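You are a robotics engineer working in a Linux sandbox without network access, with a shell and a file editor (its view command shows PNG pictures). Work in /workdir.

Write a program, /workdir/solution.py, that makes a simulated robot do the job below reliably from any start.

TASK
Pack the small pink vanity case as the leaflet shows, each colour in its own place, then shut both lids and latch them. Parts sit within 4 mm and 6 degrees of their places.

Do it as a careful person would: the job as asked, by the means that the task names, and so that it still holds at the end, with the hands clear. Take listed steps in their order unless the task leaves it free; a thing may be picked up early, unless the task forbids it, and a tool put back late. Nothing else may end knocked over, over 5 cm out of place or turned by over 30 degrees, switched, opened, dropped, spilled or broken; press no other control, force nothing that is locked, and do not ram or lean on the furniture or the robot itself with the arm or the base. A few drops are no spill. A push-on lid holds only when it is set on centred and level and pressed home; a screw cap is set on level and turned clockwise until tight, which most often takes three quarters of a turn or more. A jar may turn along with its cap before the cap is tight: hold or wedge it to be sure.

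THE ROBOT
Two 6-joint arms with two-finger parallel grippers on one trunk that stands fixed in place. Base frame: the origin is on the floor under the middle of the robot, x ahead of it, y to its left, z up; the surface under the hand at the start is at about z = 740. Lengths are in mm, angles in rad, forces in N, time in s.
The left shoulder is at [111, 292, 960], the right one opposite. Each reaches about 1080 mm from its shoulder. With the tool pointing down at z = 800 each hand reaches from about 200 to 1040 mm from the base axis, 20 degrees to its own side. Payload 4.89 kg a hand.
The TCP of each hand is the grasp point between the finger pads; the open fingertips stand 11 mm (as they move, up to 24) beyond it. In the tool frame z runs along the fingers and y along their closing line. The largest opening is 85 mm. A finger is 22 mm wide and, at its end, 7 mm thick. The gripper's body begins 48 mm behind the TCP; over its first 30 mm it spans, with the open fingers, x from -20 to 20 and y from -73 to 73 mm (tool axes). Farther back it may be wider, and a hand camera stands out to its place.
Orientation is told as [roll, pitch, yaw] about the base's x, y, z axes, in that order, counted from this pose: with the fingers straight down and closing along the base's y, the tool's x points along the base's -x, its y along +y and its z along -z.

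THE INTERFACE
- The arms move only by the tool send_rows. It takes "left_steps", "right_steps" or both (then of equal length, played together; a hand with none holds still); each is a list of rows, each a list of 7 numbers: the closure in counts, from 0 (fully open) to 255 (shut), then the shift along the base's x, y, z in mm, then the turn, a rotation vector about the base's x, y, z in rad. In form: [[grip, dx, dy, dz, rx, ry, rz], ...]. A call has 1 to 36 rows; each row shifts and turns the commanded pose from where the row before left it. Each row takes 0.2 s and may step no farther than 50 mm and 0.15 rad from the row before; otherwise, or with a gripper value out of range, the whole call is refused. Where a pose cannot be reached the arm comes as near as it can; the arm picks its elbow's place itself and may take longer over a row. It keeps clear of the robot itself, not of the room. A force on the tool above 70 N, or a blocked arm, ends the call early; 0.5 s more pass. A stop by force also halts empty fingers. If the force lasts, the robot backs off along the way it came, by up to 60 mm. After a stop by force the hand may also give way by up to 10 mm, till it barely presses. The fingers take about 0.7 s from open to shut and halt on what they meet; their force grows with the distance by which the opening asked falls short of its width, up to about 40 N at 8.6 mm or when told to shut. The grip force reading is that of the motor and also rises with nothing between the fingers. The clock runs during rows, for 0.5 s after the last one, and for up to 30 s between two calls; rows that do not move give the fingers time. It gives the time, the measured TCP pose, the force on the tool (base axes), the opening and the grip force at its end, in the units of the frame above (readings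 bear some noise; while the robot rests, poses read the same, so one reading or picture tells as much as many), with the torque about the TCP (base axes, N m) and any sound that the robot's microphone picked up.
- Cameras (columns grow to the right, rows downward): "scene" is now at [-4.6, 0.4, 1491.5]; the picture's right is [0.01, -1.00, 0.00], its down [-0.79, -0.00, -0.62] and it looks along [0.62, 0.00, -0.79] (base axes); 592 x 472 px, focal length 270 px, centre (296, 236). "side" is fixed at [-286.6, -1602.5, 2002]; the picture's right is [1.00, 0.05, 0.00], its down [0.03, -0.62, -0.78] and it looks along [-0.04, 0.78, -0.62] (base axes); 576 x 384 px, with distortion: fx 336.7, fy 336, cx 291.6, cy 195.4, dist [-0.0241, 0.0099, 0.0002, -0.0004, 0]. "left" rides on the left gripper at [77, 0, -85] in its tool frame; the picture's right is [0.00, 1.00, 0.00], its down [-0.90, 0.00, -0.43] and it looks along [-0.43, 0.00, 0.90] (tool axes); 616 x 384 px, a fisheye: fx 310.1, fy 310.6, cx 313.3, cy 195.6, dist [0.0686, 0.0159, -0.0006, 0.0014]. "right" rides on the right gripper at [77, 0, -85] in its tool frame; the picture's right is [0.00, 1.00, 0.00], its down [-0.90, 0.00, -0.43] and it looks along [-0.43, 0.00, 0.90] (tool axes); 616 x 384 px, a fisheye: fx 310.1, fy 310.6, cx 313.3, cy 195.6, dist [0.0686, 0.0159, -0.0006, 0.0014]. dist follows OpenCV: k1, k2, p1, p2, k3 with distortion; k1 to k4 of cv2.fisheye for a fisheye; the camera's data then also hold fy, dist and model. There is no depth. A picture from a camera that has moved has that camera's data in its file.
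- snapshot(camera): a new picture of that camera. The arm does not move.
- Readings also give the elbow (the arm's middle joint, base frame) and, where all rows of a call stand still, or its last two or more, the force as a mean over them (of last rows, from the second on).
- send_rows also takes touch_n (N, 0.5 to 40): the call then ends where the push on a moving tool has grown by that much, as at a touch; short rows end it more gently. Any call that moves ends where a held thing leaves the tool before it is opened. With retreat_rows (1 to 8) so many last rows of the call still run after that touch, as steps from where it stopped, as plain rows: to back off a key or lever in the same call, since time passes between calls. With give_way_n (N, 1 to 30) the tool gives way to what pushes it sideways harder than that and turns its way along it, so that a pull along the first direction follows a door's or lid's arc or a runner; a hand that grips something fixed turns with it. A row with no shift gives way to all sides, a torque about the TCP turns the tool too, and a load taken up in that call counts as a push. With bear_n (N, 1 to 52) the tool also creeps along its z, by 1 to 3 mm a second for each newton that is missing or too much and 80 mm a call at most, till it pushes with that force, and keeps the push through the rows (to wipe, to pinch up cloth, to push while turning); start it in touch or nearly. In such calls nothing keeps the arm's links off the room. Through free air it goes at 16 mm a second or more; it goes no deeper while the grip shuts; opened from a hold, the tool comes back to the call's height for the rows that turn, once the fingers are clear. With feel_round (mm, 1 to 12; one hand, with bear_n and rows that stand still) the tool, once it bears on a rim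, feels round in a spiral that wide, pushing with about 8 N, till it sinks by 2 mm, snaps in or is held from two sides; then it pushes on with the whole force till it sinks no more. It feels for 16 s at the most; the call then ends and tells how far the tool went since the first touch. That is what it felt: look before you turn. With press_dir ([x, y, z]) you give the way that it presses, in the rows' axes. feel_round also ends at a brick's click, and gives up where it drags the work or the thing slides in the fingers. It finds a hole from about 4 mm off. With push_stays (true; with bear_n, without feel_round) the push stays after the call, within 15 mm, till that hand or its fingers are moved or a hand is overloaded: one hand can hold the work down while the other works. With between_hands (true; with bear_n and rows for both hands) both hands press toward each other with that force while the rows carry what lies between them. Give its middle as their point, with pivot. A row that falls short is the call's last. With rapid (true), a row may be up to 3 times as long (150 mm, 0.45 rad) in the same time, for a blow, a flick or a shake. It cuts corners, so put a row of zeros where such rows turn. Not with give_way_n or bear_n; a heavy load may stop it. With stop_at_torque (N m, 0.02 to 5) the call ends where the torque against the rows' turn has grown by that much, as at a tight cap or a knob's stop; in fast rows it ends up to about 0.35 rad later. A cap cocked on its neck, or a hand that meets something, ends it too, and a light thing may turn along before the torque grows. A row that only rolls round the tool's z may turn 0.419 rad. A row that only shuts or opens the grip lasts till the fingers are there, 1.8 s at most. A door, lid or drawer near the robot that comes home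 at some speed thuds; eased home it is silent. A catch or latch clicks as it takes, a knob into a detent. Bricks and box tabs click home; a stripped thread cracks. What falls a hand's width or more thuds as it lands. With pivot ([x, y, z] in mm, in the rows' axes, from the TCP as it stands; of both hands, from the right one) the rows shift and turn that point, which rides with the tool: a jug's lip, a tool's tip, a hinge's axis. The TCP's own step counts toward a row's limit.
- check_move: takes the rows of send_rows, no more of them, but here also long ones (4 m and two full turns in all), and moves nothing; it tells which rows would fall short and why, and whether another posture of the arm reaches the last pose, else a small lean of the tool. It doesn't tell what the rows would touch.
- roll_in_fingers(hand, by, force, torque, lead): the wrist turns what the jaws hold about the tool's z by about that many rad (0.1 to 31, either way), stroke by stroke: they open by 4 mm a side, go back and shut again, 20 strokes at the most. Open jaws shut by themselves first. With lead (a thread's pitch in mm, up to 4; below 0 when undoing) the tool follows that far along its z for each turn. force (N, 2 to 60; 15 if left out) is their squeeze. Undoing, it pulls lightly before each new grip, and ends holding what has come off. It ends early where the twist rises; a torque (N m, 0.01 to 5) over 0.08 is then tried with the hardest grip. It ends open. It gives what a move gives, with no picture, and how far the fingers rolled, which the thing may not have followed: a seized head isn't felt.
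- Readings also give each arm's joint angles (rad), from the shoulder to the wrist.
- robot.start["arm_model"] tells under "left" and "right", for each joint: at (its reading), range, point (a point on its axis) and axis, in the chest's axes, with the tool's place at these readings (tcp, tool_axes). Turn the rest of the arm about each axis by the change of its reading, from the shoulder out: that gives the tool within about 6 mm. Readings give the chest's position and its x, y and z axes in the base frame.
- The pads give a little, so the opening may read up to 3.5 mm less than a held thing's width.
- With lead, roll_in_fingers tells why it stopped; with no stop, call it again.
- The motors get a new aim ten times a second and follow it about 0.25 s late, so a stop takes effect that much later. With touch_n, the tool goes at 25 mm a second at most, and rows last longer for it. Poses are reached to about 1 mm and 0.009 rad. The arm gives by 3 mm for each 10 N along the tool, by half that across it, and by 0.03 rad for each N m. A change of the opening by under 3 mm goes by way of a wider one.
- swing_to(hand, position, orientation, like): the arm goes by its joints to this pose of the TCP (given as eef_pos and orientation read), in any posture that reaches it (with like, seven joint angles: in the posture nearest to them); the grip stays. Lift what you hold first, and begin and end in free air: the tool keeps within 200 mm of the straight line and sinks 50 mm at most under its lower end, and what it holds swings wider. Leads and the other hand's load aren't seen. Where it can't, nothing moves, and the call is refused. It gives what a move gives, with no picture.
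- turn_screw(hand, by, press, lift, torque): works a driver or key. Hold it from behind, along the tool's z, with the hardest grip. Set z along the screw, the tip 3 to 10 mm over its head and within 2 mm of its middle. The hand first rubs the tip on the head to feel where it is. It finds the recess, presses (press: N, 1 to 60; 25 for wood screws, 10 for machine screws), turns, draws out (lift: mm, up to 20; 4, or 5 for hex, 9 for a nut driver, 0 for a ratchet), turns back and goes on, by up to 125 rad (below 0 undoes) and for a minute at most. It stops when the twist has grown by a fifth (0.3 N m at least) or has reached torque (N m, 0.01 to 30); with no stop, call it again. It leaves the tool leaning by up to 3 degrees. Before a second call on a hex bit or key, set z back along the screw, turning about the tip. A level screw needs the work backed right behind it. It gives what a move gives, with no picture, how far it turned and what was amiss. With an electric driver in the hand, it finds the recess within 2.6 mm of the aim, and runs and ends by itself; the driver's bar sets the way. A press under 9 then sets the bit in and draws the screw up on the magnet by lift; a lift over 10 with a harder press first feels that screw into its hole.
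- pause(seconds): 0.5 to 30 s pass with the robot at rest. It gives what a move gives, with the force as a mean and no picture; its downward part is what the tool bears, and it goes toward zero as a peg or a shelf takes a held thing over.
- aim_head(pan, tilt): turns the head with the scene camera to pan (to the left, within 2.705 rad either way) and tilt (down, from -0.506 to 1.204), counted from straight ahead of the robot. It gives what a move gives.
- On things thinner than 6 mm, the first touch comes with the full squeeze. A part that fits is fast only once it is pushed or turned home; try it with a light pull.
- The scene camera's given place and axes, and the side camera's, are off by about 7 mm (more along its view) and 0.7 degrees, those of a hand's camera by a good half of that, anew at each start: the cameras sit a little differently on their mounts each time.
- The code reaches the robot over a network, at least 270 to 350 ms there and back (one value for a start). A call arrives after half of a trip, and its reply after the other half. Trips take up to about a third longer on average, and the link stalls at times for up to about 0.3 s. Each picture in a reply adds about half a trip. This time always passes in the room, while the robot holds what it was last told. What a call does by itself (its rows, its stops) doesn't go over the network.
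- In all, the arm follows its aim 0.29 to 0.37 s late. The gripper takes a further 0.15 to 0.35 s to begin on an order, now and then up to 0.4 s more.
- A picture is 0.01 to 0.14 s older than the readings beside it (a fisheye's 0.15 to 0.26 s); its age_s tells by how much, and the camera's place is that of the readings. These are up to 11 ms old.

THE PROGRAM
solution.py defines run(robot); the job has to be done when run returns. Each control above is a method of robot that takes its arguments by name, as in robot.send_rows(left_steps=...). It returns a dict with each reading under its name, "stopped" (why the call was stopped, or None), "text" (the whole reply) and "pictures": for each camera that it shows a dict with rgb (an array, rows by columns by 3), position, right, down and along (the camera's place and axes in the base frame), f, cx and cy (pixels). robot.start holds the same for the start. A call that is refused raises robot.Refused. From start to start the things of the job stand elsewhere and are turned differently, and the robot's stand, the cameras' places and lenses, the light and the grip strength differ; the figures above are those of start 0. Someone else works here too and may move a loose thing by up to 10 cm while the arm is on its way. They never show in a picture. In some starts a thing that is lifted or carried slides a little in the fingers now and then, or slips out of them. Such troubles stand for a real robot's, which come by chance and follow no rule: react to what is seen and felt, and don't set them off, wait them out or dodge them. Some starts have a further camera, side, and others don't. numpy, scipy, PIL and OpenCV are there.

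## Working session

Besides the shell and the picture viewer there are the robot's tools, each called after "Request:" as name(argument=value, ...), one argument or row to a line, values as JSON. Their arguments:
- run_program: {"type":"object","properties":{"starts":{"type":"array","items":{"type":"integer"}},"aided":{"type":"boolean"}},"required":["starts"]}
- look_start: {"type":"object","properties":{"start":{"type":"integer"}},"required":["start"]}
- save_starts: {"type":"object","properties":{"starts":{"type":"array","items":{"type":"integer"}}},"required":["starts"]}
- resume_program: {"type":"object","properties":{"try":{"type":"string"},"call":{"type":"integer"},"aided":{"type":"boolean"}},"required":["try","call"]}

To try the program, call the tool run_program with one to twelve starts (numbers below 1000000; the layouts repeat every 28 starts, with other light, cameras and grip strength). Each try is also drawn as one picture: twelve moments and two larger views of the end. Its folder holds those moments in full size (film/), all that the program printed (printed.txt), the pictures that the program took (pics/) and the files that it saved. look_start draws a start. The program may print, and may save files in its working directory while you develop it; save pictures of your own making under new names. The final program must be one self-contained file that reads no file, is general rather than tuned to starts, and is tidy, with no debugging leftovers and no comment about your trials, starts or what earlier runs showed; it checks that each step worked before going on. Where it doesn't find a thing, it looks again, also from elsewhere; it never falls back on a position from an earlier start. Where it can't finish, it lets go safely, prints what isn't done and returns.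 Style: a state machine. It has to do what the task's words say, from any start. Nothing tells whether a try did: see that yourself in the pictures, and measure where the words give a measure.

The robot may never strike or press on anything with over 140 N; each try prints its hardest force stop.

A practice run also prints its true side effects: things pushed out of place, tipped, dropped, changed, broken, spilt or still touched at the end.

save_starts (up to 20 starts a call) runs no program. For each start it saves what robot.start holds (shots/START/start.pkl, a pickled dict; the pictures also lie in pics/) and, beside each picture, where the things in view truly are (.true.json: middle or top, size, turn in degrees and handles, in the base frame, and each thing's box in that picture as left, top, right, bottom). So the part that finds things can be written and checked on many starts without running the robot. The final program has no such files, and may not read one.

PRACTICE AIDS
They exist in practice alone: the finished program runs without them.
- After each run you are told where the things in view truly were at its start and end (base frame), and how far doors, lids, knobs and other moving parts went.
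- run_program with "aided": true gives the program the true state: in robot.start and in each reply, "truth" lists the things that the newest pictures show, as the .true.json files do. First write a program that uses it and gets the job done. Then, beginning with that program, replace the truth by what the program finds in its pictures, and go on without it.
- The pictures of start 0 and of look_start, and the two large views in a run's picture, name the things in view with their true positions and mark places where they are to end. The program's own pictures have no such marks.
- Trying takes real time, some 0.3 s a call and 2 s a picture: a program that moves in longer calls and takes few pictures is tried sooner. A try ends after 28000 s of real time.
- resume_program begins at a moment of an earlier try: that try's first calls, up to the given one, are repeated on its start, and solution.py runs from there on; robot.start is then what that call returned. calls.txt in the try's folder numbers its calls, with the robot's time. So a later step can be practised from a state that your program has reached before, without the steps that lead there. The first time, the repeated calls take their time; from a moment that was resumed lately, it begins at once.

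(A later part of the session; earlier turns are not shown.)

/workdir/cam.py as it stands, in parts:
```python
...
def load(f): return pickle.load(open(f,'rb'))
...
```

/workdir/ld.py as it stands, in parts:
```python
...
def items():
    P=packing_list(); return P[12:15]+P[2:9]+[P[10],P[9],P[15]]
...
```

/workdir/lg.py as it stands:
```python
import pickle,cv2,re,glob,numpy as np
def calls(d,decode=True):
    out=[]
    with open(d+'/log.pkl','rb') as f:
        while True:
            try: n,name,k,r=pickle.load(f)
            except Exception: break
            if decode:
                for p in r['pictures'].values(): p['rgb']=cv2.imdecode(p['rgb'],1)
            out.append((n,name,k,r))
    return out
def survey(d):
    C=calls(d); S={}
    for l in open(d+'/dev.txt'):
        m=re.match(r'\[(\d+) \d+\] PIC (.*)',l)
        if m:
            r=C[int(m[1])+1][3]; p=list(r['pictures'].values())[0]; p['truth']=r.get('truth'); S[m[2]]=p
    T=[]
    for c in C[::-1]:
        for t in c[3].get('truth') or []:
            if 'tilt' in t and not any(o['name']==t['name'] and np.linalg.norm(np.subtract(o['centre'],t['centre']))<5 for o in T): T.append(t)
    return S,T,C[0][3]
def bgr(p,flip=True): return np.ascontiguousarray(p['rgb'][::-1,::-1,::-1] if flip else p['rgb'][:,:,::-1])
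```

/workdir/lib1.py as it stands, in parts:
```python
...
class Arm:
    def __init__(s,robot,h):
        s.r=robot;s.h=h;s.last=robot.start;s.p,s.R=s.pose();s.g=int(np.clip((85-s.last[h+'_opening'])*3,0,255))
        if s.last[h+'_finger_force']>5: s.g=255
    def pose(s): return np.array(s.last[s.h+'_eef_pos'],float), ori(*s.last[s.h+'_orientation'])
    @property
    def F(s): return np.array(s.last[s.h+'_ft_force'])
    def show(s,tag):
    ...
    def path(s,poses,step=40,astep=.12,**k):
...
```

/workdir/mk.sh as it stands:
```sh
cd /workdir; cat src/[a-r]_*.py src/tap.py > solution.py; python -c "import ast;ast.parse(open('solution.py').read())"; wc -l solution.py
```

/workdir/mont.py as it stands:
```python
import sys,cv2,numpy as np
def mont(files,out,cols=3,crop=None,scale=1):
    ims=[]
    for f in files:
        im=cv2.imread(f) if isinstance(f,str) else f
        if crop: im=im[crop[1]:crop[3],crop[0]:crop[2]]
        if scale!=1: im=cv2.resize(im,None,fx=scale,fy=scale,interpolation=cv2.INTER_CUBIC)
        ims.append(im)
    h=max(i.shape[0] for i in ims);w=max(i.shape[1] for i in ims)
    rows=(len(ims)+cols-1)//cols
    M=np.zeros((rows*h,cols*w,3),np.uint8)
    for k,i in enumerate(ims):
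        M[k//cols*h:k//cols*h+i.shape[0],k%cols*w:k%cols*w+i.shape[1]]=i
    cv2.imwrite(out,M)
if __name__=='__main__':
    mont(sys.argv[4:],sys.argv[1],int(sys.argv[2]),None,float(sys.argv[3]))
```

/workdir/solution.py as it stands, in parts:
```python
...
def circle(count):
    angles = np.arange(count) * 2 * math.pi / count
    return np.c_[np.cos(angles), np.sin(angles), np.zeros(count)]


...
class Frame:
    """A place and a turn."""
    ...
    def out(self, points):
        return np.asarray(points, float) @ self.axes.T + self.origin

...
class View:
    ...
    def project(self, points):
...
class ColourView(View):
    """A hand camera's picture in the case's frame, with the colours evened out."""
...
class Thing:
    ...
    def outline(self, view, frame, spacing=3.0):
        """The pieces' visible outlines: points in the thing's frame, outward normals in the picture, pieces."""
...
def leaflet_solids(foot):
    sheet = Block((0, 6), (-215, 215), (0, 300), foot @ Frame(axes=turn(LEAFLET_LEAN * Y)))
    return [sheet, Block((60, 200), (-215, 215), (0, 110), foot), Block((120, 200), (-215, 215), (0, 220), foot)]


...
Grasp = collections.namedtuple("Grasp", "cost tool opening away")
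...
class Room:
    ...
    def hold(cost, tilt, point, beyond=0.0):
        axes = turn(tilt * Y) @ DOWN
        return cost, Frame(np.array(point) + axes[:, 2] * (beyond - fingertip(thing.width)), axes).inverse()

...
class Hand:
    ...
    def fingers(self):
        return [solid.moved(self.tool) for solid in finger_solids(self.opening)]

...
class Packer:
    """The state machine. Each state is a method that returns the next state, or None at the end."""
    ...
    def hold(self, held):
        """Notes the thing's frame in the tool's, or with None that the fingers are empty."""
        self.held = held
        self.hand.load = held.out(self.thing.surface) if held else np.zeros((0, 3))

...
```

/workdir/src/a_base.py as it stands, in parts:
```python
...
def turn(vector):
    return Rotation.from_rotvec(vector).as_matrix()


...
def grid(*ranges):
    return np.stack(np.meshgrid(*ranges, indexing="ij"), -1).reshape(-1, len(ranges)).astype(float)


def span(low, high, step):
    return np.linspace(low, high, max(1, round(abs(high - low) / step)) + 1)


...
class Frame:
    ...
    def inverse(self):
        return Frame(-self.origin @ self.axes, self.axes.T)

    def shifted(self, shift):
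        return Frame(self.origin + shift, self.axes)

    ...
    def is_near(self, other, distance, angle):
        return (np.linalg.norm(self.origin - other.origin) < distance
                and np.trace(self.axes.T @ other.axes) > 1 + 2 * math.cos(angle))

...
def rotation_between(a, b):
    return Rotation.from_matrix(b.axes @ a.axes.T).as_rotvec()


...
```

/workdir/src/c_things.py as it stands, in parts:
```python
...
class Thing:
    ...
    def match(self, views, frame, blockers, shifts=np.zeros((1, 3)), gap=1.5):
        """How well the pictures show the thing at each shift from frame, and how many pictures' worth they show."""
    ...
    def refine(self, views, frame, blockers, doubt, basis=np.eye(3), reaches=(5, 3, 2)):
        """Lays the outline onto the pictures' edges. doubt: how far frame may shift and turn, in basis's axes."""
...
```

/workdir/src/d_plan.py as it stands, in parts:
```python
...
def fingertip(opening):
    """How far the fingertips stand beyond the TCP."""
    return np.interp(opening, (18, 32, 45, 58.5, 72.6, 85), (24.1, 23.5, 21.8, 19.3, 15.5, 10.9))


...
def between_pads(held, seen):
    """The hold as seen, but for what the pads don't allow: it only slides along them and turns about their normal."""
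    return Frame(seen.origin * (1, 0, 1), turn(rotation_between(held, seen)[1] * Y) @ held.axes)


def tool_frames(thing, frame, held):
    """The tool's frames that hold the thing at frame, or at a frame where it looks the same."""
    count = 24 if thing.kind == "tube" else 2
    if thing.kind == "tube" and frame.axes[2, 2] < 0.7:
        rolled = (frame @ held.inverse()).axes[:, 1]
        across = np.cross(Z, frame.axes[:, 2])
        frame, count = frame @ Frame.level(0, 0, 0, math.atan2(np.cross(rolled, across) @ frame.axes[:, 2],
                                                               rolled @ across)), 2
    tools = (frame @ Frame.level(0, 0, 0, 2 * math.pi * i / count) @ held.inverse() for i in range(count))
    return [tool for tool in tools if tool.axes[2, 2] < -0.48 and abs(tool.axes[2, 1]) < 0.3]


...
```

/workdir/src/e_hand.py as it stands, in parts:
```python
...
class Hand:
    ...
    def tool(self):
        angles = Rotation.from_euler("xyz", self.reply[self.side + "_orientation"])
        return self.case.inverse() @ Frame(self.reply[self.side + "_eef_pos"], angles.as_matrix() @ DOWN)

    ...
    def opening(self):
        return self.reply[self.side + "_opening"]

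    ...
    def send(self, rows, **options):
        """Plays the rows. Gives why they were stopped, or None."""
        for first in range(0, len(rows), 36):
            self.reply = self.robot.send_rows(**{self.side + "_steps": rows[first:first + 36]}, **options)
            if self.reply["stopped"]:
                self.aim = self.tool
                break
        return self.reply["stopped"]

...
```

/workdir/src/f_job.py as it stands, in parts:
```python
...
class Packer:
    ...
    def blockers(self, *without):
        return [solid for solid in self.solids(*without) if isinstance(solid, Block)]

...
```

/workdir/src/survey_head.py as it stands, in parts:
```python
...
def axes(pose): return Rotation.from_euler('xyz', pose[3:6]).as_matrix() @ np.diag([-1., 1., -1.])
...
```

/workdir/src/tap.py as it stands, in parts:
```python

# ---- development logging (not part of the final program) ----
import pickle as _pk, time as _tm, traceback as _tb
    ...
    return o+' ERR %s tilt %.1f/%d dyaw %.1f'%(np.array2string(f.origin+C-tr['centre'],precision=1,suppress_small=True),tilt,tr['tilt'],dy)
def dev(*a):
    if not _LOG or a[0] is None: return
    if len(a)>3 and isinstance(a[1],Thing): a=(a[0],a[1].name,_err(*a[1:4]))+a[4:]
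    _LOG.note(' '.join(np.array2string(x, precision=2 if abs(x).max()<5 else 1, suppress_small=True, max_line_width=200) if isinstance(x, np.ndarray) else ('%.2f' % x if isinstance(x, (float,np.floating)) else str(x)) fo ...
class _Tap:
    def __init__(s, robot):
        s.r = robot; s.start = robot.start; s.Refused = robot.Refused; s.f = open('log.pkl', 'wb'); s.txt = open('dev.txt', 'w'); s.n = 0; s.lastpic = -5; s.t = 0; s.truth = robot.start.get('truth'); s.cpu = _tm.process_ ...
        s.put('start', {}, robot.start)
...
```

```bash
cd /workdir && python sm.py 017 | cut -c1-200 | tail -n +121; sed -n '/== choose/,/^\[76 /p' runs/017_start41/dev.txt | cut -c1-190 | grep -v others | head -60
```

```text
   551  == recover cream skin tint
   551  DROPPED cream skin tint [ 44.6 210.1 1037.5]
   552  == search cream skin tint
   564  found cream skin tint at [146.3 346.6 783.3] ERR [ 1.3 -0.4 1.3] tilt 0.2/0 dyaw 0.0 0.50
   633 lift STOP stopped in row 8 (left hand): the held thing left the tool; the commanded pose is now the measu
   634  == recover green box
   634  DROPPED green box [ 86.9 387.9 873.1]
   635  == search green box
   647  found green box at [ 88.6 387.4 756. ] ERR [ 1.6 -0.6 -0. ] tilt 0.9/0 dyaw -0.1 0.66
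   boxes tr[-0.4,0.0] gr[0.1,-0.2]/[-1.0,0.0] wh[-0.8,-0.1]/[-1.0,0.0] li[0.5,0.3]/[-0.0,0.0] le[1.8,0.4]/[1.0,1.0]
# 017_start44 L16 [386 870] The case is packed, shut and latched.
   323  == make_room lemon box
   323  shove lemon box 50 [-0.25 0.97 0. ] -0.70 3.93 56.77
   328  == search lemon box
   340  found lemon box at [ 14. 270.9 755.8] ERR [ 1. -0.1 -0.2] tilt 0.5/0 dyaw 0.2 0.83
   377 shut_lid heard: thud
   boxes tr[-0.1,1.2] gr[-0.6,-0.1]/[-1.0,-0.0] wh[0.9,-0.7]/[1.0,-1.0] li[-0.8,-1.5]/[-1.0,-1.0] le[0.6,-0.2]/[0.0,-0.0]
[42 107] == choose 
[42 107] plan back divider 0 0 3.68 3.33 13 [ 0.  0. 15.]
[42 107] plan front divider 0 0 3.68 3.30 13 [ 0.  0. 15.]
[42 107] == approach front divider
[45 113] hover front divider at [ 151.5 -324.6  775.8] ERR [ 0.5 -2.6 -0.2] tilt 4.0/2 dyaw 1.6 0.57 [ 1.77 -2.9   0.09]
[46 118] == lift front divider
[47 120] grip 2.80 [-1.46 -1.53  0.31]
[48 122] == carry front divider
[50 130] == measure front divider
[52 130] nominal front divider at [-42.   -0.1 895.7] ERR [-0.  -2.1 -0.3] tilt 0.1/0 dyaw -0.0
[52 130] held front divider at [-42.    1.3 895.1] ERR [-0.  -0.7 -0.9] tilt 1.0/0 dyaw -0.0 [0.55 0.67] [-1.4   0.    0.66] -17.85 2.80
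[52 130] == seat front divider
[56 144] STOP stopped in row 35 (right hand): the force on the tool changed by as much as was asked; the commanded pose now 
[56 144] seat [0. 0. 0.] [ 0.43  0.84 -0.96]
[56 144] == release front divider
[59 151] == check front divider
[61 153] sits front divider at [-39.4   1.2 781. ] ERR [0.6 0.2 0. ] tilt 0.0/0 dyaw 0.0 0.69 [ 1.2  -0.59  0.  ] 1
[61 153] == choose front divider
[61 153] plan back divider 0 0 0.68 3.33 23 [ 0.  0. 15.]
[61 153] == approach back divider
[64 160] hover back divider at [ 112.9 -324.   775.2] ERR [-0.1 -2.  -0.8] tilt 1.6/2 dyaw 0.0 0.75 [ 0.71 -2.41 -2.8 ]
[65 165] == lift back divider
[66 167] grip 2.80 [ 0.25  0.31 -0.58]
[67 170] == carry back divider
[69 177] == measure back divider
[71 177] nominal back divider at [ 40.4  -0.7 894.5] ERR [ 0.4 -1.7  2.5] tilt 0.5/1 dyaw -0.1
[71 177] held back divider at [ 40.4  -0.3 890.8] ERR [ 0.4 -1.3 -1.2] tilt 1.6/1 dyaw -0.1 [0.58 0.72] [-0.51  0.    3.72] 23.44 2.80
[71 177] == seat back divider
[74 184] STOP stopped in row 6 (right hand): the force on the tool changed by as much as was asked; the commanded pose now l
[74 184] seat [0. 0. 0.] [-0.1  0.1 88.1]
[76 189] STOP stopped in row 10 (right hand): the force on the tool changed by as much as was asked; the commanded pose now 
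[159 455] == choose back divider
[159 455] plan back divider 0 0 0.68 3.33 23 [ 0.  0. 15.]
[159 455] == approach back divider
[162 458] hover back divider at [ 111.8 -323.2  774.5] ERR [-1.2 -2.2 -1.5] tilt 1.2/1 dyaw 0.2 0.73 [-0.33 -1.63 -3.48]
[163 462] == lift back divider
[164 464] grip 2.80 [ 0.15  0.61 -0.68]
[165 466] == carry back divider
[167 474] == measure back divider
[169 474] nominal back divider at [ 39.8   0.8 893.7] ERR [ 0.8 -0.2  4.7] tilt 0.4/2 dyaw -0.0
[169 474] held back divider at [ 39.8   0.2 887.4] ERR [ 0.8 -0.8 -1.6] tilt 2.6/2 dyaw -0.0 [0.63 0.7 ] [0.6 0.  6.2] 50.22 2.80
[169 474] == seat back divider
[172 481] STOP stopped in row 6 (right hand): the force on the tool changed by as much as was asked; the commanded pose now l
[172 481] seat [0. 0. 0.] [ 0.2  0.8 88.2]
[174 488] STOP stopped in row 19 (right hand): the force on the tool changed by as much as was asked; the commanded pose now 
[174 488] seat [1.3 0.  0. ] [ 1.7 -0.9 52. ]
[176 494] STOP stopped in row 11 (right hand): the force on the tool changed by as much as was asked; the commanded pose now 
[176 494] seat [0.65 1.13 0.  ] [ 2.4  1.2 77.1]
[178 499] STOP stopped in row 12 (right hand): the force on the tool changed by as much as was asked; the commanded pose now 
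[178 499] seat [-0.65  1.13  0.  ] [-0.   0.6 73.5]
[180 505] STOP stopped in row 13 (right hand): the force on the tool changed by as much as was asked; the commanded pose now 
[180 505] seat [-1.3  0.   0. ] [-0.6  0.3 69.7]
[182 511] STOP stopped in row 15 (right hand): the force on the tool changed by as much as was asked; the commanded pose now 
[182 511] seat [-0.65 -1.13  0.  ] [-0.1 -1.5 65.1]
[184 517] STOP stopped in row 17 (right hand): the force on the tool changed by as much as was asked; the commanded pose now 
[184 517] seat [ 0.65 -1.13  0.  ] [ 0.8 -1.8 59.7]
[185 520] == carry back divider
[187 522] == measure back divider
[189 522] nominal back divider at [ 39.8   0.2 894.8] ERR [-0.2 -4.8 -8.2] tilt 0.2/18 dyaw -0.3
[189 522] held back divider at [ 39.8   1.2 888.5] ERR [ -0.2  -3.8 -14.5] tilt 2.5/18 dyaw -0.3 [0.59 0.27] [-0.7 -0.   6.3] -46.79 2.70
```

```bash
cd /workdir && cat > rd.py <<'E'
import sys,numpy as np
from lg import *
C=calls(sys.argv[1],False); side=sys.argv[2]
for rng in sys.argv[3:]:
    a,b=map(int,rng.split('-'))
    for n,name,k,r in C[a:b+1]:
        if name=='send_rows': print(n,'t=%.1f'%r['t'],len(k.get(side+'_steps',[])),'rows',np.round(r[side+'_eef_pos']).astype(int),'op',r[side+'_opening'],'ff',r[side+'_finger_force'],'F',r[side+'_ft_force'],'M',r[side+'_moment'],(r['stopped'] or '')[:60].replace('stopped in ',''),[l for l in r['text'].split('\n') if l.startswith('heard')])
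        else: print(n,name,k.get('camera',''),r.get('t'))
    print()
E
python rd.py runs/017_start41 left 335-341 394-403 549-551 632-634; python rd.py runs/015_start46 left 238-246 | cut -c1-170; grep -n -B3 'thud' runs/015_start46/dev.txt | head -8 | cut -c1-150
```

```text
335 t=920.1 1 rows [508 397 819] op 16.2 ff 33.7 F [0.3, 0.2, 0.7] M [0.03, -0.02, 0.0]  []
336 t=922.8 8 rows [509 396 918] op 16.2 ff 33.9 F [0.1, -0.3, -0.9] M [0.0, 0.02, 0.01]  []
337 t=925.2 6 rows [456 281 942] op 15.3 ff 0.1 F [0.2, 0.1, 0.0] M [0.01, 0.0, 0.02]  ['heard: thud']
338 check_move  None
339 snapshot left None
340 snapshot right None
341 t=928.3 5 rows [457 281 941] op 0.1 ff 24.5 F [-0.3, 0.6, 0.7] M [0.0, 0.0, -0.01] row 1 (left hand): the held thing left the tool;  []

394 t=1043.8 1 rows [456 281 823] op 16.3 ff 34.2 F [-0.3, -0.1, 0.3] M [-0.02, 0.0, 0.0]  []
395 t=1046.5 8 rows [456 282 917] op 16.3 ff 33.6 F [-0.7, 0.3, -0.9] M [-0.03, -0.01, -0.02]  []
396 t=1051.0 16 rows [481 -94 941] op 16.3 ff 33.5 F [-0.4, -0.5, -0.4] M [-0.01, 0.01, 0.0]  []
397 check_move  None
398 snapshot left None
399 snapshot right None
400 t=1054.6 5 rows [468 -94 944] op 16.3 ff 34.1 F [-0.7, -0.1, -0.4] M [-0.02, 0.02, 0.0]  []
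401 check_move  None
402 snapshot left None
403 snapshot right None

549 t=1337.0 1 rows [696 348 818] op 23.6 ff 33.5 F [-0.2, -0.3, 0.0] M [0.01, -0.02, -0.01]  []
550 t=1339.7 8 rows [696 347 918] op 23.6 ff 34.1 F [0.7, 0.2, -1.8] M [-0.02, -0.03, -0.04]  []
551 t=1343.1 19 rows [ 526  115 1038] op 0.2 ff 25.1 F [2.0, 3.2, -1.3] M [-0.25, 0.22, 0.01] row 12 (left hand): the held thing left the tool; ['heard: thud']

632 t=1516.0 1 rows [569 294 777] op 50.8 ff 33.1 F [0.9, -0.3, -0.3] M [-0.03, 0.0, -0.02]  []
633 t=1518.7 8 rows [568 294 873] op 0.0 ff 27.4 F [0.2, 0.0, -0.5] M [-0.01, -0.03, 0.0] row 8 (left hand): the held thing left the tool;  []
634 t=1520.5 4 rows [568 293 873] op 0.0 ff 27.8 F [0.2, -0.2, -0.1] M [0.02, 0.0, 0.0]  []

238 t=563.7 1 rows [577 446 827] op 23.3 ff 44.5 F [0.1, 0.1, -0.7] M [-0.04, 0.03, 0.02]  []
239 t=564.9 1 rows [576 445 827] op 23.3 ff 43.6 F [-0.4, -0.3, -0.5] M [0.04, 0.03, -0.02]  []
240 t=567.1 5 rows [577 446 816] op 23.3 ff 43.7 F [0.5, -0.3, 1.0] M [0.04, -0.03, -0.02] row 5 (left hand): the force on the tool changed  []
241 t=568.7 1 rows [577 446 816] op 32.3 ff 0.1 F [0.0, -0.1, 0.5] M [0.0, 0.0, -0.04]  []
242 t=571.1 7 rows [576 445 846] op 32.3 ff 0.2 F [-0.3, -0.1, -0.3] M [0.01, 0.0, -0.02]  []
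243 t=573.2 5 rows [576 445 915] op 32.3 ff 0.0 F [0.3, 0.3, -0.2] M [0.02, 0.02, -0.03]  []
244 t=575.0 1 rows [576 445 915] op 70.3 ff 0.0 F [0.3, 0.4, 0.9] M [0.02, 0.03, -0.02]  []
245 snapshot left None
246 t=578.9 10 rows [594 446 873] op 44.3 ff 0.1 F [0.3, 0.3, 0.3] M [0.03, 0.03, 0.02]  []

195-[211 506] grip 24.00 43.40 [-0.77 -0.86 -0.13]
196-[212 509] == carry cream skin tint
197-[213 511] STOP stopped in row 8 (left hand): the held thing left the tool; the commanded pose is now the measured one
198:[213 511] heard: thud
--
355-[389 896] lid [ -0.4  14.3 901.8]
356-[390 898] == shut_lid 
357-[395 918] STOP stopped in row 16 (right hand): the force on the tool changed by as much as was asked; the commanded pose now 
```

```bash
cd /workdir && export OMP_NUM_THREADS=1 OPENBLAS_NUM_THREADS=1 && cat > pv.py <<'E'
import sys
from lg import *
from mont import mont
C=calls(sys.argv[1],False); ims=[]
for n in map(int,sys.argv[4:]):
    p=list(C[n][3]['pictures'].values())[0]; p['rgb']=cv2.imdecode(p['rgb'],1); im=bgr(p); cv2.putText(im,str(n),(5,20),0,.6,(0,0,255),2); ims.append(im)
mont(ims,'v/a.png',int(sys.argv[2]),scale=float(sys.argv[3]))
E
python pv.py runs/017_start41 3 0.85 70 71 90 91 398 399 
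```

```text
(no output)
```

View /workdir/v/a.png

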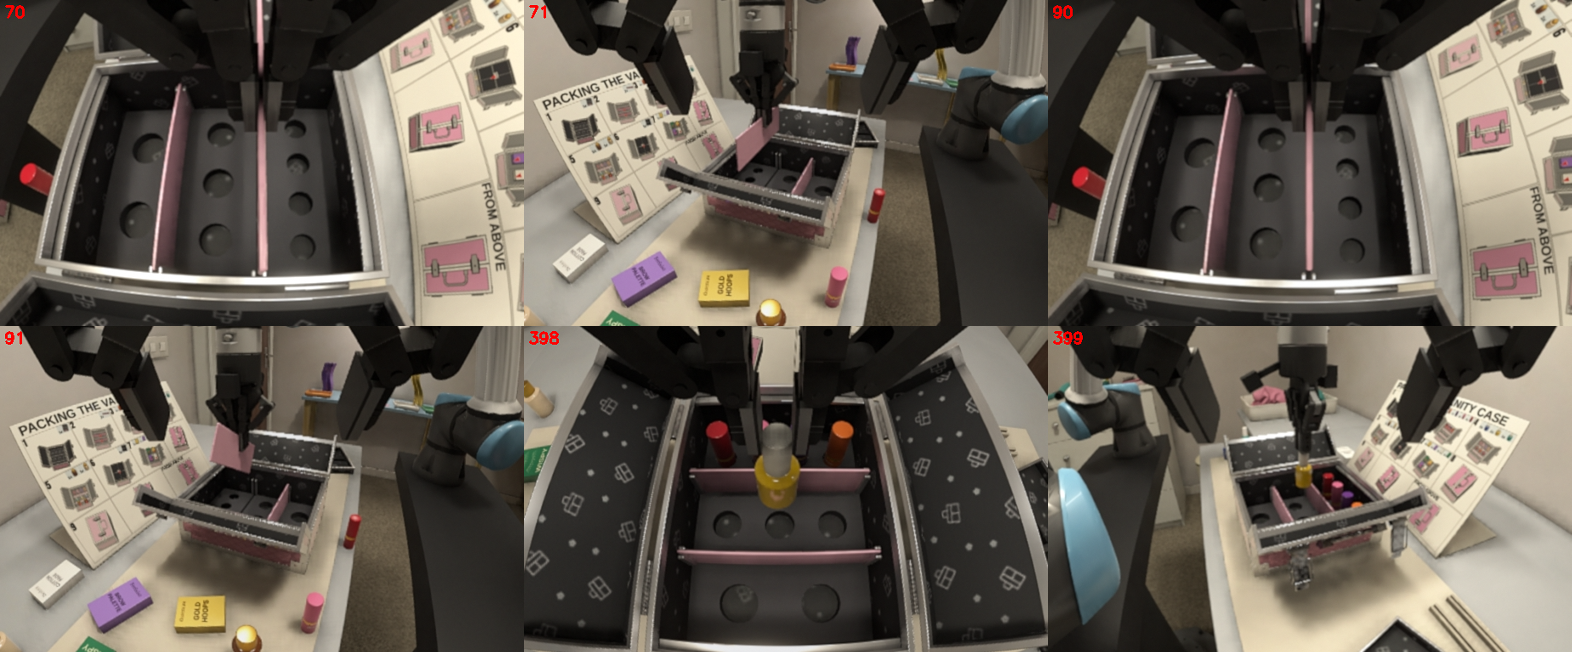

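```bash
cd /workdir && python - <<'E'
s=open('src/tap.py').read()
s=s.replace('''def dev(*a):
    if not _LOG or a[0] is None: return
''','''_F=lambda f: None if f is None else (f.origin,f.axes)
_G=lambda f: None if f is None else Frame(*f)
def _state(p):
    ix=lambda t: None if t is None else p.things.index(t)
    return dict(things=[(_F(t.frame),t.packed,t.score) for t in p.things],hands=[(_F(h.case),h.mount,h.gain,h.closure,_F(h.aim),{k:v for k,v in h.reply.items() if k not in('pictures','truth')}) for h in(p.left,p.right)],
        hand=p.hand.side,foot=_F(p.fixed[-1].frame),to_close=list(p.to_close),thing=ix(p.thing),held=_F(p.held),goal=_F(p.goal),target='place' if p.thing and p.target is p.thing.place else _F(p.target),inspected=p.inspected,
        grasp=p.grasp and (p.grasp.cost,_F(p.grasp.tool),p.grasp.opening,p.grasp.away))
def _restore(p,s):
    for t,(f,k,sc) in zip(p.things,s['things']): t.frame,t.packed,t.score=_G(f),k,sc
    for h,(c,m,g,cl,aim,r) in zip((p.left,p.right),s['hands']): h.case,h.mount,h.gain,h.closure,h.aim,h.reply=_G(c),m,g,cl,_G(aim),r
    p.hand=getattr(p,s['hand']); p.fixed+=leaflet_solids(_G(s['foot'])); p.to_close=list(s['to_close']); p.thing=None if s['thing'] is None else p.things[s['thing']]
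    p.goal=_G(s['goal']); p.target=p.thing.place if isinstance(s['target'],str) else _G(s['target']); p.inspected=s['inspected']
    if p.thing: p.hold(_G(s['held']))
    if s['grasp']: g=s['grasp']; p.grasp=Grasp(g[0],_G(g[1]),g[2],g[3])
def dev(*a):
    if not _LOG or a[0] is None: return
    if a[0]=='==':
        import sys; _pk.dump((_LOG.n,a[1],_state(sys._getframe(1).f_locals['self'])),_LOG.st); _LOG.st.flush()
''').replace("s.txt = open('dev.txt', 'w');","s.txt = open('dev.txt', 'w'); s.st = open('states.pkl','wb');")
open('src/tap.py','w').write(s)
E
cat > replay.py <<'E'
"""re-runs a try's own solution against its log, to write states.pkl"""
import sys,os,shutil,tempfile
from lg import *
d=os.path.abspath(sys.argv[1]); C=calls(d,False); src=open(d+'/solution.py').read()
src=src[:src.index('# ---- development logging')]+open('/workdir/src/tap.py').read()
class R:
    class Refused(Exception): pass
    n=0; start=dict(C[0][3],pictures={})
    def __getattr__(s,name):
        def call(**k):
            s.n+=1; c=C[s.n]; assert c[1]==name,(s.n,name,c[1])
            return dict(c[3],pictures={a:dict(p,rgb=cv2.imdecode(p['rgb'],1)) for a,p in c[3]['pictures'].items()})
        return call
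t=tempfile.mkdtemp(); os.chdir(t); g={}; exec(compile(src,'sol','exec'),g); g['run'](R()); shutil.copy('states.pkl',d); shutil.rmtree(t)
E
cat > st.py <<'E'
"""loads states of a try into the present source"""
import glob,sys,pickle,time,numpy as np
from lg import *
from mont import mont
np.set_printoptions(precision=2,suppress=True,linewidth=200)
for f in sorted(glob.glob('/workdir/src/[a-r]_*.py'))+['/workdir/src/tap.py']: exec(compile(open(f).read(),f,'exec'))
class Note:
    truth=None; n=0; lines=[]; verbose=False
    def note(s,t):
        s.lines.append(t)
        if s.verbose: print('    ',t)
_LOG=NOTE=Note(); ERR=_err
class Stop(Exception): pass
class Try:
    def __init__(s,d):
        s.C=calls(d,False); s.S=[]
        with open(d+'/states.pkl','rb') as f:
            while True:
                try: s.S.append(pickle.load(f))
                except Exception: break
    def pic(s,n):
        p=list(s.C[n][3]['pictures'].values())[0]; return dict(p,rgb=cv2.imdecode(p['rgb'],1))
    def packer(s,state):
        class R:
            class Refused(Exception): pass
            start=s.C[0][3]
        p=Packer(R()); _restore(p,state); return p
    def view(s,p,n):
        """ColourView of picture call n"""
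        h=getattr(p,s.C[n][2]['camera']); keep=h.reply
        h.reply=next(c[3] for c in s.C[n::-1] if h.side+'_opening' in c[3])
        v=ColourView(s.pic(n),h.mount,h.case,h.gain,h.fingers()); h.reply=keep
        NOTE.truth=(s.C[n][3].get('truth') or [])+((s.C[n-1][3].get('truth') or []) if s.C[n-1][3]['pictures'] else [])
        return v
def draw(v,pairs,scale=1):
    im=cv2.resize(v.rgb[:,:,::-1].astype(np.uint8),None,fx=scale,fy=scale,interpolation=cv2.INTER_CUBIC)
    for t,f in pairs:
        if f is None: continue
        for u in v.project(f.out(t.outline(v,f)[0])):
            if abs(u).max()<2000: cv2.circle(im,tuple(int(round(c)) for c in (u+.5)*scale-.5),0 if scale<2 else 1,(255,0,0),-1)
    return np.ascontiguousarray(im[::-1,::-1])
E
export OMP_NUM_THREADS=1 OPENBLAS_NUM_THREADS=1; time (timeout 550 python replay.py runs/017_start41 & timeout 550 python replay.py runs/017_start44; wait); ls -la runs/017_start4*/states.pkl
```

```text
The case is packed, shut and latched.
The case is packed, shut and latched.
-rw-r--r-- 1 agent agent 2039558 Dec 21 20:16 runs/017_start41/states.pkl
-rw-r--r-- 1 agent agent 1222839 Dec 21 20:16 runs/017_start44/states.pkl
real	1m27.307s
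user	2m21.136s
sys	0m1.423s
```

```bash
cd /workdir && python - <<'E'
def sub(path, a, b):
    s=open(path).read(); assert s.count(a)==1,(path,a,s.count(a)); open(path,'w').write(s.replace(a,b))
sub('/workdir/src/d_plan.py','''def tool_frames(''','''def fit_hold(thing, views, tool, held, blockers):
    """How the thing sits in the fingers, in which it may have slid or turned, and how well the pictures show that."""
    pad = (fingertip(thing.width) - 8) * Z
    shifts = grid(span(-9, 9, 3), [0], span(-9, 21, 3)) @ tool.axes.T
    starts = []
    for angle in span(-0.7, 0.7, 0.07):
        frame = tool @ Frame(pad, turn(angle * Y)) @ held.shifted(-pad)
        scores = thing.match(views, frame, blockers, shifts, 2.0)[0]
        starts.append((scores.max(), frame.shifted(shifts[scores.argmax()])))
    fits = []
    for frame in [tool @ held] + [frame for _, frame in sorted(starts, key=lambda start: -start[0])[:2]]:
        frame = thing.refine(views, frame, blockers, (4, 1, 4, 0.015, 0.03, 0.015), tool.axes, (4, 3, 2))
        fits.append((thing.match(views, frame, blockers)[0][0] + 0.02 * (not fits), frame))
    score, frame = max(fits, key=lambda fit: fit[0])
    return score, between_pads(held, tool.inverse() @ frame)


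def tool_frames(''')
E
cat > th.py <<'E'
from st import *
for d in sys.argv[1:]:
    T=Try(d)
    for n,name,s in T.S:
        if name!='measure': continue
        p=T.packer(s); h,t=p.hand,p.thing; V=[T.view(p,n+1),T.view(p,n+2)]; B=p.blockers(t)+h.fingers(); t0=time.time()
        sc,held=fit_hold(t,V,h.tool,p.held,B)
        print(n,t.name[:10].ljust(10),'%.2f'%sc,'nom',ERR(t,h,h.tool@p.held).split('ERR')[-1].split('dyaw')[0],'fit',ERR(t,h,h.tool@held).split('ERR')[-1].split('dyaw')[0],'rot %d'%(rotation_between(p.held,held)[1]*1000),'%.1fs'%(time.time()-t0) if time.time()-t0>1.5 else '')
E
export OMP_NUM_THREADS=1 OPENBLAS_NUM_THREADS=1; timeout 500 python th.py runs/017_start41 runs/017_start44 | tr -s ' '
```

```text
50 front divi 0.76 nom [-0. -2.1 -0.3] tilt 0.1/0 fit [-0. -0.8 -0.4] tilt 0.3/0 rot -5 
69 back divid 0.80 nom [ 0.4 -1.7 2.5] tilt 0.5/1 fit [ 0.4 -1.7 -1. ] tilt 1.0/1 rot 11 
89 back divid 0.81 nom [ -0. -5. -14.8] tilt 0.5/32 fit [-0. -5. -2.8] tilt 31.7/32 rot -561 
108 back divid 0.80 nom [ 0.3 -3.7 -22.6] tilt 0.3/33 fit [ 0.4 -2.5 -2. ] tilt 33.3/33 rot -578 
139 back divid 0.62 nom [ -1.2 0.1 -26.8] tilt 1.1/33 fit [-0.7 -3.7 1.1] tilt 35.7/33 rot -617 
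143 back divid 0.62 nom [ -1.5 5.4 -21.7] tilt 1.1/22 fit [-1.2 0.2 -0.9] tilt 23.5/22 rot -406 
147 back divid 0.52 nom [-0.6 3.7 -5.3] tilt 1.3/7 fit [-0.5 -4.9 -1. ] tilt 2.0/7 rot -21 
151 back divid 0.52 nom [-0.5 2.2 0.5] tilt 1.4/3 fit [-0.4 -3.6 1.4] tilt 1.5/3 rot -5 
167 back divid 0.81 nom [ 0.8 -0.2 4.7] tilt 0.4/2 fit [ 0.8 -0.7 -2.2] tilt 3.0/2 rot 57 
187 back divid 0.83 nom [-0.2 -4.8 -8.2] tilt 0.2/18 fit [-0.2 -0.6 -1.5] tilt 17.5/18 rot -309 
206 back divid 0.80 nom [ -0.1 -6.2 -21.9] tilt 0.4/34 fit [ 0. -4.4 -2. ] tilt 33.8/34 rot -586 
238 back divid 0.70 nom [ -0.8 5.9 -22.5] tilt 1.3/29 fit [-0.4 1.7 -2. ] tilt 32.3/29 rot -554 
242 back divid 0.57 nom [-1.4 10. -7.5] tilt 1.5/12 fit [-1.2 -0.8 1.4] tilt 12.5/12 rot -201 
246 back divid 0.60 nom [-0.5 1.2 0.8] tilt 1.6/2 fit [-0.5 -6.9 0.6] tilt 2.4/2 rot 40 
263 back divid 0.80 nom [ 0.4 -0.3 2.1] tilt 0.2/0 fit [ 0.4 -0.3 -1.4] tilt 0.4/0 rot 11 
282 purple lip 0.64 nom [ 0.1 -0.5 1.3] tilt 0.0/0 fit [-1. -0.5 1. ] tilt 1.0/0 rot -18 
301 red lip co 0.48 nom [1.1 0. 1.5] tilt 0.1/0 fit [1.1 1.5 3.1] tilt 7.1/0 rot 126 
320 pink lip c 0.35 nom [ 0.4 -1. 1.8] tilt 0.1/1 fit [-1.1 -1. 2.2] tilt 6.6/1 rot -112 
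338 yellow nai 0.19 nom [ 1.2 -0. 119.3] tilt 0.5/0 fit [ 18.9 -0. 105.8] tilt 40.3/0 rot -711 
362 orange lip 0.49 nom [ 1.7 -0.3 0.9] tilt 0.1/2 fit [ 3.3 -0.3 -0.3] tilt 1.2/2 rot -20 
379 orange lip 0.37 nom [ 0.1 -0.5 0.2] tilt 0.2/0 fit [0.1 1.1 1.2] tilt 0.6/0 rot -10 
397 yellow nai 0.64 nom [ 0.2 -0.6 16. ] tilt 0.1/0 fit [-1.2 -0.6 2.5] tilt 0.6/0 rot -10 
401 yellow nai 0.56 nom [-0.2 0.3 12.3] tilt 0.0/15 fit [-0.6 0.3 2.7] tilt 12.8/15 rot -222 
405 yellow nai 0.38 nom [ 2.6 -0.4 10.1] tilt 0.2/21 fit [20. -0.4 4.9] tilt 9.9/21 rot -170 
424 yellow nai 0.38 nom [ 3.7 -0.4 9. ] tilt 0.3/22 fit [19.8 -0.3 5.1] tilt 8.9/22 rot -159 
444 yellow nai 0.33 nom [ 5. 0. 11.] tilt 0.6/19 fit [19.7 -0.1 7.2] tilt 9.1/19 rot -158 
448 yellow nai 0.40 nom [ 8.2 -0.9 11.8] tilt 0.6/32 fit [ 2.3 -0.9 10.4] tilt 11.0/32 rot -186 
480 teal nail 0.50 nom [ 1. -1.2 1.7] tilt 0.1/0 fit [ 1. -2.5 3.5] tilt 0.9/0 rot -15 
497 blue nail 0.45 nom [0.8 0.5 1.1] tilt 0.3/0 fit [0.8 0.7 1.7] tilt 0.8/0 rot -8 
517 yellow nai 0.64 nom [2. 0.2 2. ] tilt 0.4/3 fit [0.8 0.6 0.8] tilt 4.9/3 rot 81 
534 yellow nai 0.47 nom [-0.6 -0. -1.1] tilt 0.2/0 fit [-1.6 -0. 1.2] tilt 0.5/0 rot -10 
572 cream skin 0.34 nom [0.9 0.3 0.6] tilt 0.3/1 fit [ 0.8 0.3 -1.1] tilt 0.9/1 rot 17 
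590 brown skin 0.49 nom [1.2 0.8 0.4] tilt 0.3/0 fit [ 0.7 0.8 -1.2] tilt 0.4/0 rot 7 
615 tray 0.80 nom [ 0.6 -0.8 1.7] tilt 0.2/0 fit [ 0.6 -0.3 0.8] tilt 0.1/0 rot -3 
655 green box 0.64 nom [ 1.5 -0.2 0.2] tilt 0.1/1 fit [ 1. -0.2 -1. ] tilt 0.6/1 rot -11 
673 white box 0.68 nom [-0.1 -0.1 0.6] tilt 0.3/1 fit [-0.1 -0.1 -0.2] tilt 0.3/1 rot -9 
690 lilac box 0.74 nom [0.7 0.3 0.7] tilt 0.2/1 fit [-0.2 0.3 0.7] tilt 0.2/1 rot -2 
709 lemon box 0.80 nom [-0.2 -0.9 0.6] tilt 0.5/2 fit [-0.7 -0.9 -0.3] tilt 0.9/2 rot -25 
50 front divi 0.71 nom [ 0.3 -0.4 -2.1] tilt 0.2/0 fit [ 0.3 -0. 0.1] tilt 0.3/0 rot 3 
69 back divid 0.78 nom [ 0.3 -0.4 0.2] tilt 0.8/0 fit [ 0.3 0.2 -0.3] tilt 0.9/0 rot 28 
87 purple lip 0.63 nom [0.4 0.1 0.4] tilt 0.3/1 fit [-0.2 0.1 -0.1] tilt 0.3/1 rot -9 
104 pink lip c 0.40 nom [ 0.5 -0.5 0.7] tilt 0.2/0 fit [-0.3 -0.5 0.1] tilt 0.8/0 rot -10 
123 red lip co 0.51 nom [0.6 0.3 0.1] tilt 0.0/0 fit [ 0.6 -0.3 1.1] tilt 1.5/0 rot 25 
141 orange lip 0.32 nom [ 1.8 -1.5 1.2] tilt 0.3/0 fit [-2.2 5.1 -0.3] tilt 10.6/0 rot -182 
160 yellow nai 0.31 nom [-0.2 -0.5 1.1] tilt 0.1/1 fit [-1.1 -0.5 1. ] tilt 0.3/1 rot -3 
179 teal nail 0.42 nom [ 1.7 -0.3 0.5] tilt 0.4/1 fit [ 1.7 -0.9 1.8] tilt 0.7/1 rot -13 
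198 blue nail 0.59 nom [ 0.2 -1.3 1.9] tilt 0.2/1 fit [ 0.5 -0.4 2.7] tilt 13.0/1 rot -228 
215 cream skin 0.26 nom [0. 0.6 1.7] tilt 0.1/0 fit [ 1.3 0.6 -0.8] tilt 1.4/0 rot 23 
234 brown skin 0.47 nom [-0.2 -0.2 0.2] tilt 0.3/0 fit [1.1 0.1 1.3] tilt 1.8/0 rot -28 
259 tray 0.78 nom [ 0.4 -0.9 -0.7] tilt 0.5/1 fit [ 0.4 -0.7 1.2] tilt 1.1/1 rot -11 
277 green box 0.65 nom [-0.7 -0.2 0. ] tilt 0.3/0 fit [ 0.6 -0.2 -1.3] tilt 0.6/0 rot -11 
294 white box 0.69 nom [-0.8 0.2 1.3] tilt 0.2/2 fit [-0.1 0.2 -0.5] tilt 0.4/2 rot 3 
312 lilac box 0.47 nom [-0.8 0.5 0.1] tilt 0.4/1 fit [-0.3 0.5 0.1] tilt 0.2/1 rot -4 
348 lemon box 0.76 nom [ 0.5 -0.5 -0.4] tilt 0.7/1 fit [ 0.2 -0.5 -0.8] tilt 0.9/1 rot 3 
```

```bash
cd /workdir && python - <<'E'
def sub(path, a, b):
    s=open(path).read(); assert s.count(a)==1,(path,a,s.count(a)); open(path,'w').write(s.replace(a,b))
d='/workdir/src/d_plan.py'
s=open(d).read(); a=s.index('def fit_hold'); b=s.index('def tool_frames')
s=s[:a]+'''def fit_hold(thing, views, tool, held, blockers):
    """How the thing sits in the fingers, in which it may have slid or turned."""
    def fit(angle, shifts, play):
        pad = (fingertip(thing.width) - 8) * Z
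        frame = tool @ Frame(pad, turn(angle * Y)) @ held.shifted(-pad)
        scores = thing.match(views, frame, blockers, shifts, 2.0)[0]
        frame = frame.shifted(shifts[scores.argmax()])
        if play is None:
            return scores.max()
        frame = thing.refine(views, frame, blockers, (4, 1, 4, 1e-3, play, 1e-3), tool.axes, (4, 3, 2))
        return thing.match(views, frame, blockers)[0][0], between_pads(held, tool.inverse() @ frame)

    slides = grid(span(-9, 9, 3), [0], span(-9, 21, 3)) @ tool.axes.T
    angles = sorted(span(-0.7, 0.7, 0.07), key=lambda angle: -fit(angle, slides, None))
    score, kept = fit(0, np.zeros((1, 3)), 1e-3)
    if kept.is_near(held, 4, 1):
        kept = kept.shifted((held.origin - kept.origin) / 2)
    slid = fit(0, slides, 1e-3)
    turned = max((fit(angle, slides, 0.03) for angle in angles[:2]), key=lambda option: option[0])
    dev("fits", np.array([score, slid[0], turned[0]]), rotation_between(held, turned[1])[1] * 1000)
    return max((score + 0.08, kept), (slid[0] + 0.05, slid[1]), turned, key=lambda option: option[0])[1]


'''+s[b:]
open(d,'w').write(s)
E
sed -i 's/sc,held=fit_hold(t,V,h.tool,p.held,B)/held=fit_hold(t,V,h.tool,p.held,B); sc=NOTE.lines[-1][5:]/; s/'"'"'%.2f'"'"'%sc/sc/' th.py
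export OMP_NUM_THREADS=1 OPENBLAS_NUM_THREADS=1; (timeout 500 python th.py runs/017_start41 > o1.txt & timeout 500 python th.py runs/017_start44 > o2.txt; wait); cat o1.txt o2.txt| tr -s ' ' | sed 's/tilt //g; s/nom .*fit/fit/'; python - <<'E'
import re,glob,ast,numpy as np
R=[]
for d in glob.glob('runs/017*'):
    for l in open(d+'/dev.txt'):
        if '] others' in l:
            for nm,r,w in ast.literal_eval(l.split('others ')[1]):
                if w>.6: R.append((r,w,nm,l.split()[0]))
R.sort(); print(len(R),R[:14],np.percentile([r[0] for r in R],[5,25,50]))
E
```

```text
50 front divi [0.74 0.74 0.74] -10.64 fit [-0. -1.6 -0.6] 0.1/0 rot 0 
69 back divid [0.76 0.77 0.77] 34.90 fit [ 0.4 -1.5 0.6] 0.5/1 rot 0 
89 back divid [0.35 0.46 0.8 ] -563.61 fit [-0. -5.2 -3. ] 31.8/32 rot -563 
108 back divid [0.36 0.4 0.8 ] -579.59 fit [ 0.4 -4.7 -3. ] 33.4/33 rot -579 
139 back divid [0.37 0.23 0.6 ] -616.95 fit [-0.7 -3.4 1.5] 35.7/33 rot -616 
143 back divid [0.42 0.4 0.62] -406.61 fit [-1.2 0.2 -1. ] 23.5/22 rot -406 
147 back divid [0.49 0.52 0.54] -16.38 fit [-0.6 2.9 -4.3] 1.3/7 rot 0 
151 back divid [0.5 0.54 0.54] -7.58 fit [-0.4 -3.2 1.5] 1.4/3 rot 0 
167 back divid [0.76 0.76 0.79] 58.74 fit [ 0.8 -2.3 -2.7] 0.4/2 rot 0 
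187 back divid [0.4 0.33 0.83] -307.06 fit [-0.2 -1.1 -1.8] 17.4/18 rot -307 
206 back divid [0.29 0.39 0.8 ] -588.38 fit [ 0. -5.5 -2.5] 33.9/34 rot -588 
238 back divid [0.38 0.41 0.69] -553.39 fit [-0.4 1.6 -1.7] 32.2/29 rot -553 
242 back divid [0.41 0.5 0.57] -202.03 fit [-1.2 -0.9 1.5] 12.5/12 rot -202 
246 back divid [0.48 0.5 0.54] 37.75 fit [-0.5 0.1 1. ] 1.6/2 rot 0 
263 back divid [0.78 0.78 0.77] 15.60 fit [ 0.4 -0.5 0.2] 0.2/0 rot 0 
282 purple lip [0.61 0.61 0.62] -17.49 fit [ 0.1 -0.5 0.3] 0.0/0 rot 0 
301 red lip co [0.45 0.44 0.47] 126.27 fit [ 1.1 -0.2 0.4] 0.1/0 rot 0 
320 pink lip c [0.32 0.32 0.35] -111.05 fit [ 0.2 -1. 1.4] 0.1/1 rot 0 
338 yellow nai [0.06 0.11 0.2 ] -719.79 fit [ 18.5 -0. 106.1] 40.8/0 rot -719 
362 orange lip [0.43 0.43 0.44] -167.24 fit [ 2.5 -0.3 0.3] 0.2/2 rot 0 
379 orange lip [0.33 0.36 0.32] -126.65 fit [ 0.1 -0. 0.3] 0.2/0 rot 0 
397 yellow nai [0.31 0.63 0.64] -10.29 fit [-1. -0.6 2.1] 0.1/0 rot 0 
401 yellow nai [0.28 0.31 0.55] -220.50 fit [-0.5 0.3 2.7] 12.7/15 rot -220 
405 yellow nai [0.27 0.31 0.39] -178.95 fit [20.1 -0.4 5. ] 10.4/21 rot -178 
424 yellow nai [0.29 0.32 0.38] -161.17 fit [19.8 -0.3 5.1] 9.0/22 rot -161 
444 yellow nai [0.23 0.26 0.35] -150.73 fit [20.2 -0.1 6.8] 8.6/19 rot -150 
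448 yellow nai [0.33 0.31 0.41] -182.83 fit [ 2.7 -0.9 10.2] 10.8/32 rot -182 
480 teal nail [0.48 0.49 0.48] -31.02 fit [ 1. -1.6 2.2] 0.1/0 rot 0 
497 blue nail [0.42 0.42 0.43] 8.40 fit [0.8 0.6 1.3] 0.3/0 rot 0 
517 yellow nai [0.58 0.41 0.62] 78.60 fit [2.3 0.2 1.5] 0.4/3 rot 0 
534 yellow nai [0.45 0.47 0.46] -4.55 fit [-1. -0. -0.] 0.2/0 rot 0 
572 cream skin [0.32 0.32 0.32] 2.15 fit [0.8 0.3 0.1] 0.3/1 rot 0 
590 brown skin [0.47 0.47 0.48] -16.19 fit [ 1. 0.8 -0.3] 0.3/0 rot 0 
615 tray [0.78 0.78 0.78] -3.58 fit [ 0.6 -0.6 1.2] 0.2/0 rot 0 
655 green box [0.62 0.62 0.62] -11.78 fit [ 1.1 -0.2 -0.1] 0.1/1 rot 0 
673 white box [0.63 0.63 0.65] -10.95 fit [-0.3 -0.1 0.4] 0.3/1 rot 0 
690 lilac box [0.72 0.72 0.72] -1.29 fit [0.2 0.3 0.8] 0.2/1 rot 0 
709 lemon box [0.78 0.78 0.78] -22.74 fit [-0.5 -0.9 0.1] 0.5/2 rot 0 
50 front divi [0.76 0.76 0.76] -6.55 fit [ 0.3 -0.3 -1.3] 0.2/0 rot 0 
69 back divid [0.76 0.77 0.78] 27.29 fit [ 0.3 -0.4 -0.4] 0.8/0 rot 0 
87 purple lip [0.6 0.6 0.61] -9.78 fit [ 0.4 0.1 -0.2] 0.3/1 rot 0 
104 pink lip c [0.37 0.37 0.38] -10.63 fit [ 0.3 -0.5 0.1] 0.2/0 rot 0 
123 red lip co [0.47 0.47 0.51] 24.89 fit [ 0.6 0.3 -0.6] 0.0/0 rot 0 
141 orange lip [0.19 0.19 0.32] -189.08 fit [-2.2 5.2 -0.1] 11.0/0 rot -189 
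160 yellow nai [0.29 0.29 0.3 ] -4.56 fit [-0.6 -0.5 1. ] 0.1/1 rot 0 
179 teal nail [0.4 0.4 0.4] -8.30 fit [ 1.7 -0.3 0.7] 0.4/1 rot 0 
198 blue nail [0.53 0.53 0.58] -225.86 fit [ 0.2 -1.1 1.6] 0.2/1 rot 0 
215 cream skin [0.26 0.26 0.25] 1.53 fit [0.2 0.6 1.1] 0.1/0 rot 0 
234 brown skin [0.45 0.45 0.46] -40.87 fit [-0. -0.2 0.4] 0.3/0 rot 0 
259 tray [0.76 0.62 0.76] -22.49 fit [ 0.4 -0.8 0.2] 0.5/1 rot 0 
277 green box [0.63 0.63 0.63] -12.50 fit [-0.2 -0.2 -0.5] 0.3/0 rot 0 
294 white box [0.67 0.67 0.68] 4.43 fit [-0.4 0.2 0.3] 0.2/2 rot 0 
312 lilac box [0.45 0.45 0.45] -4.75 fit [-0.6 0.5 0.1] 0.4/1 rot 0 
348 lemon box [0.73 0.73 0.74] 8.11 fit [ 0.4 -0.5 -0.6] 0.7/1 rot 0 
92 [(0.3, 1.0, 'orange', '[315'), (0.35, 0.62, 'back d', '[45'), (0.46, 1.0, 'white ', '[272'), (0.47, 1.0, 'cream ', '[374'), (0.49, 1.0, 'cream ', '[460'), (0.5, 0.68, 'back d', '[45'), (0.52, 1.0, 'teal n', '[315'), (0.53, 0.65, 'green ', '[315'), (0.54, 1.0, 'teal n', '[277'), (0.62, 0.67, 'white ', '[193'), (0.64, 1.0, 'brown ', '[392'), (0.64, 1.0, 'cream ', '[512'), (0.65, 1.0, 'lilac ', '[210'), (0.66, 1.0, 'cream ', '[357')] [0.4955 0.7075 0.77  ]
```

```bash
cd /workdir && cat > tv.py <<'E'
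from st import *
ims=[]
for a in sys.argv[1:]:
    d,n0=a.split(':'); T=Try('runs/'+d)
    for n,name,s in T.S:
        if name!='measure' or n!=int(n0): continue
        p=T.packer(s); h,t=p.hand,p.thing; V=[T.view(p,n+1),T.view(p,n+2)]; B=p.blockers(t)+h.fingers()
        f=h.tool@fit_hold(t,V,h.tool,p.held,B); print(n,[t.match([v],h.tool@p.held,B) for v in V])
        for v,sc in zip(V,(2,4)):
            u=(np.array([616,384])-v.project(f.origin))*sc; u=u.astype(int)
            for im in (draw(v,[],sc),draw(v,[(t,f)],sc)):
                im=cv2.copyMakeBorder(im,200,200,200,200,0); ims.append(im[u[1]+50:u[1]+350,u[0]+80:u[0]+320])
mont(ims,'v/a.png',8 if len(ims)>8 else 4,scale=.8 if len(ims)>8 else 1)
E
export OMP_NUM_THREADS=1 OPENBLAS_NUM_THREADS=1; python tv.py 017_start44:141 017_start41:405 017_start41:379 017_start44:215
```

```text
141 [(array([0.11]), np.float64(0.7111111111111111)), (array([0.19]), np.float64(0.8571428571428571))]
405 [(array([0.21]), np.float64(0.5905511811023622)), (array([0.24]), np.float64(0.8863636363636364))]
379 [(array([0.35]), np.float64(0.728)), (array([0.23]), np.float64(0.8367346938775511))]
215 [(array([0.12]), np.float64(0.6013513513513513)), (array([0.28]), np.float64(0.6862745098039216))]
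```

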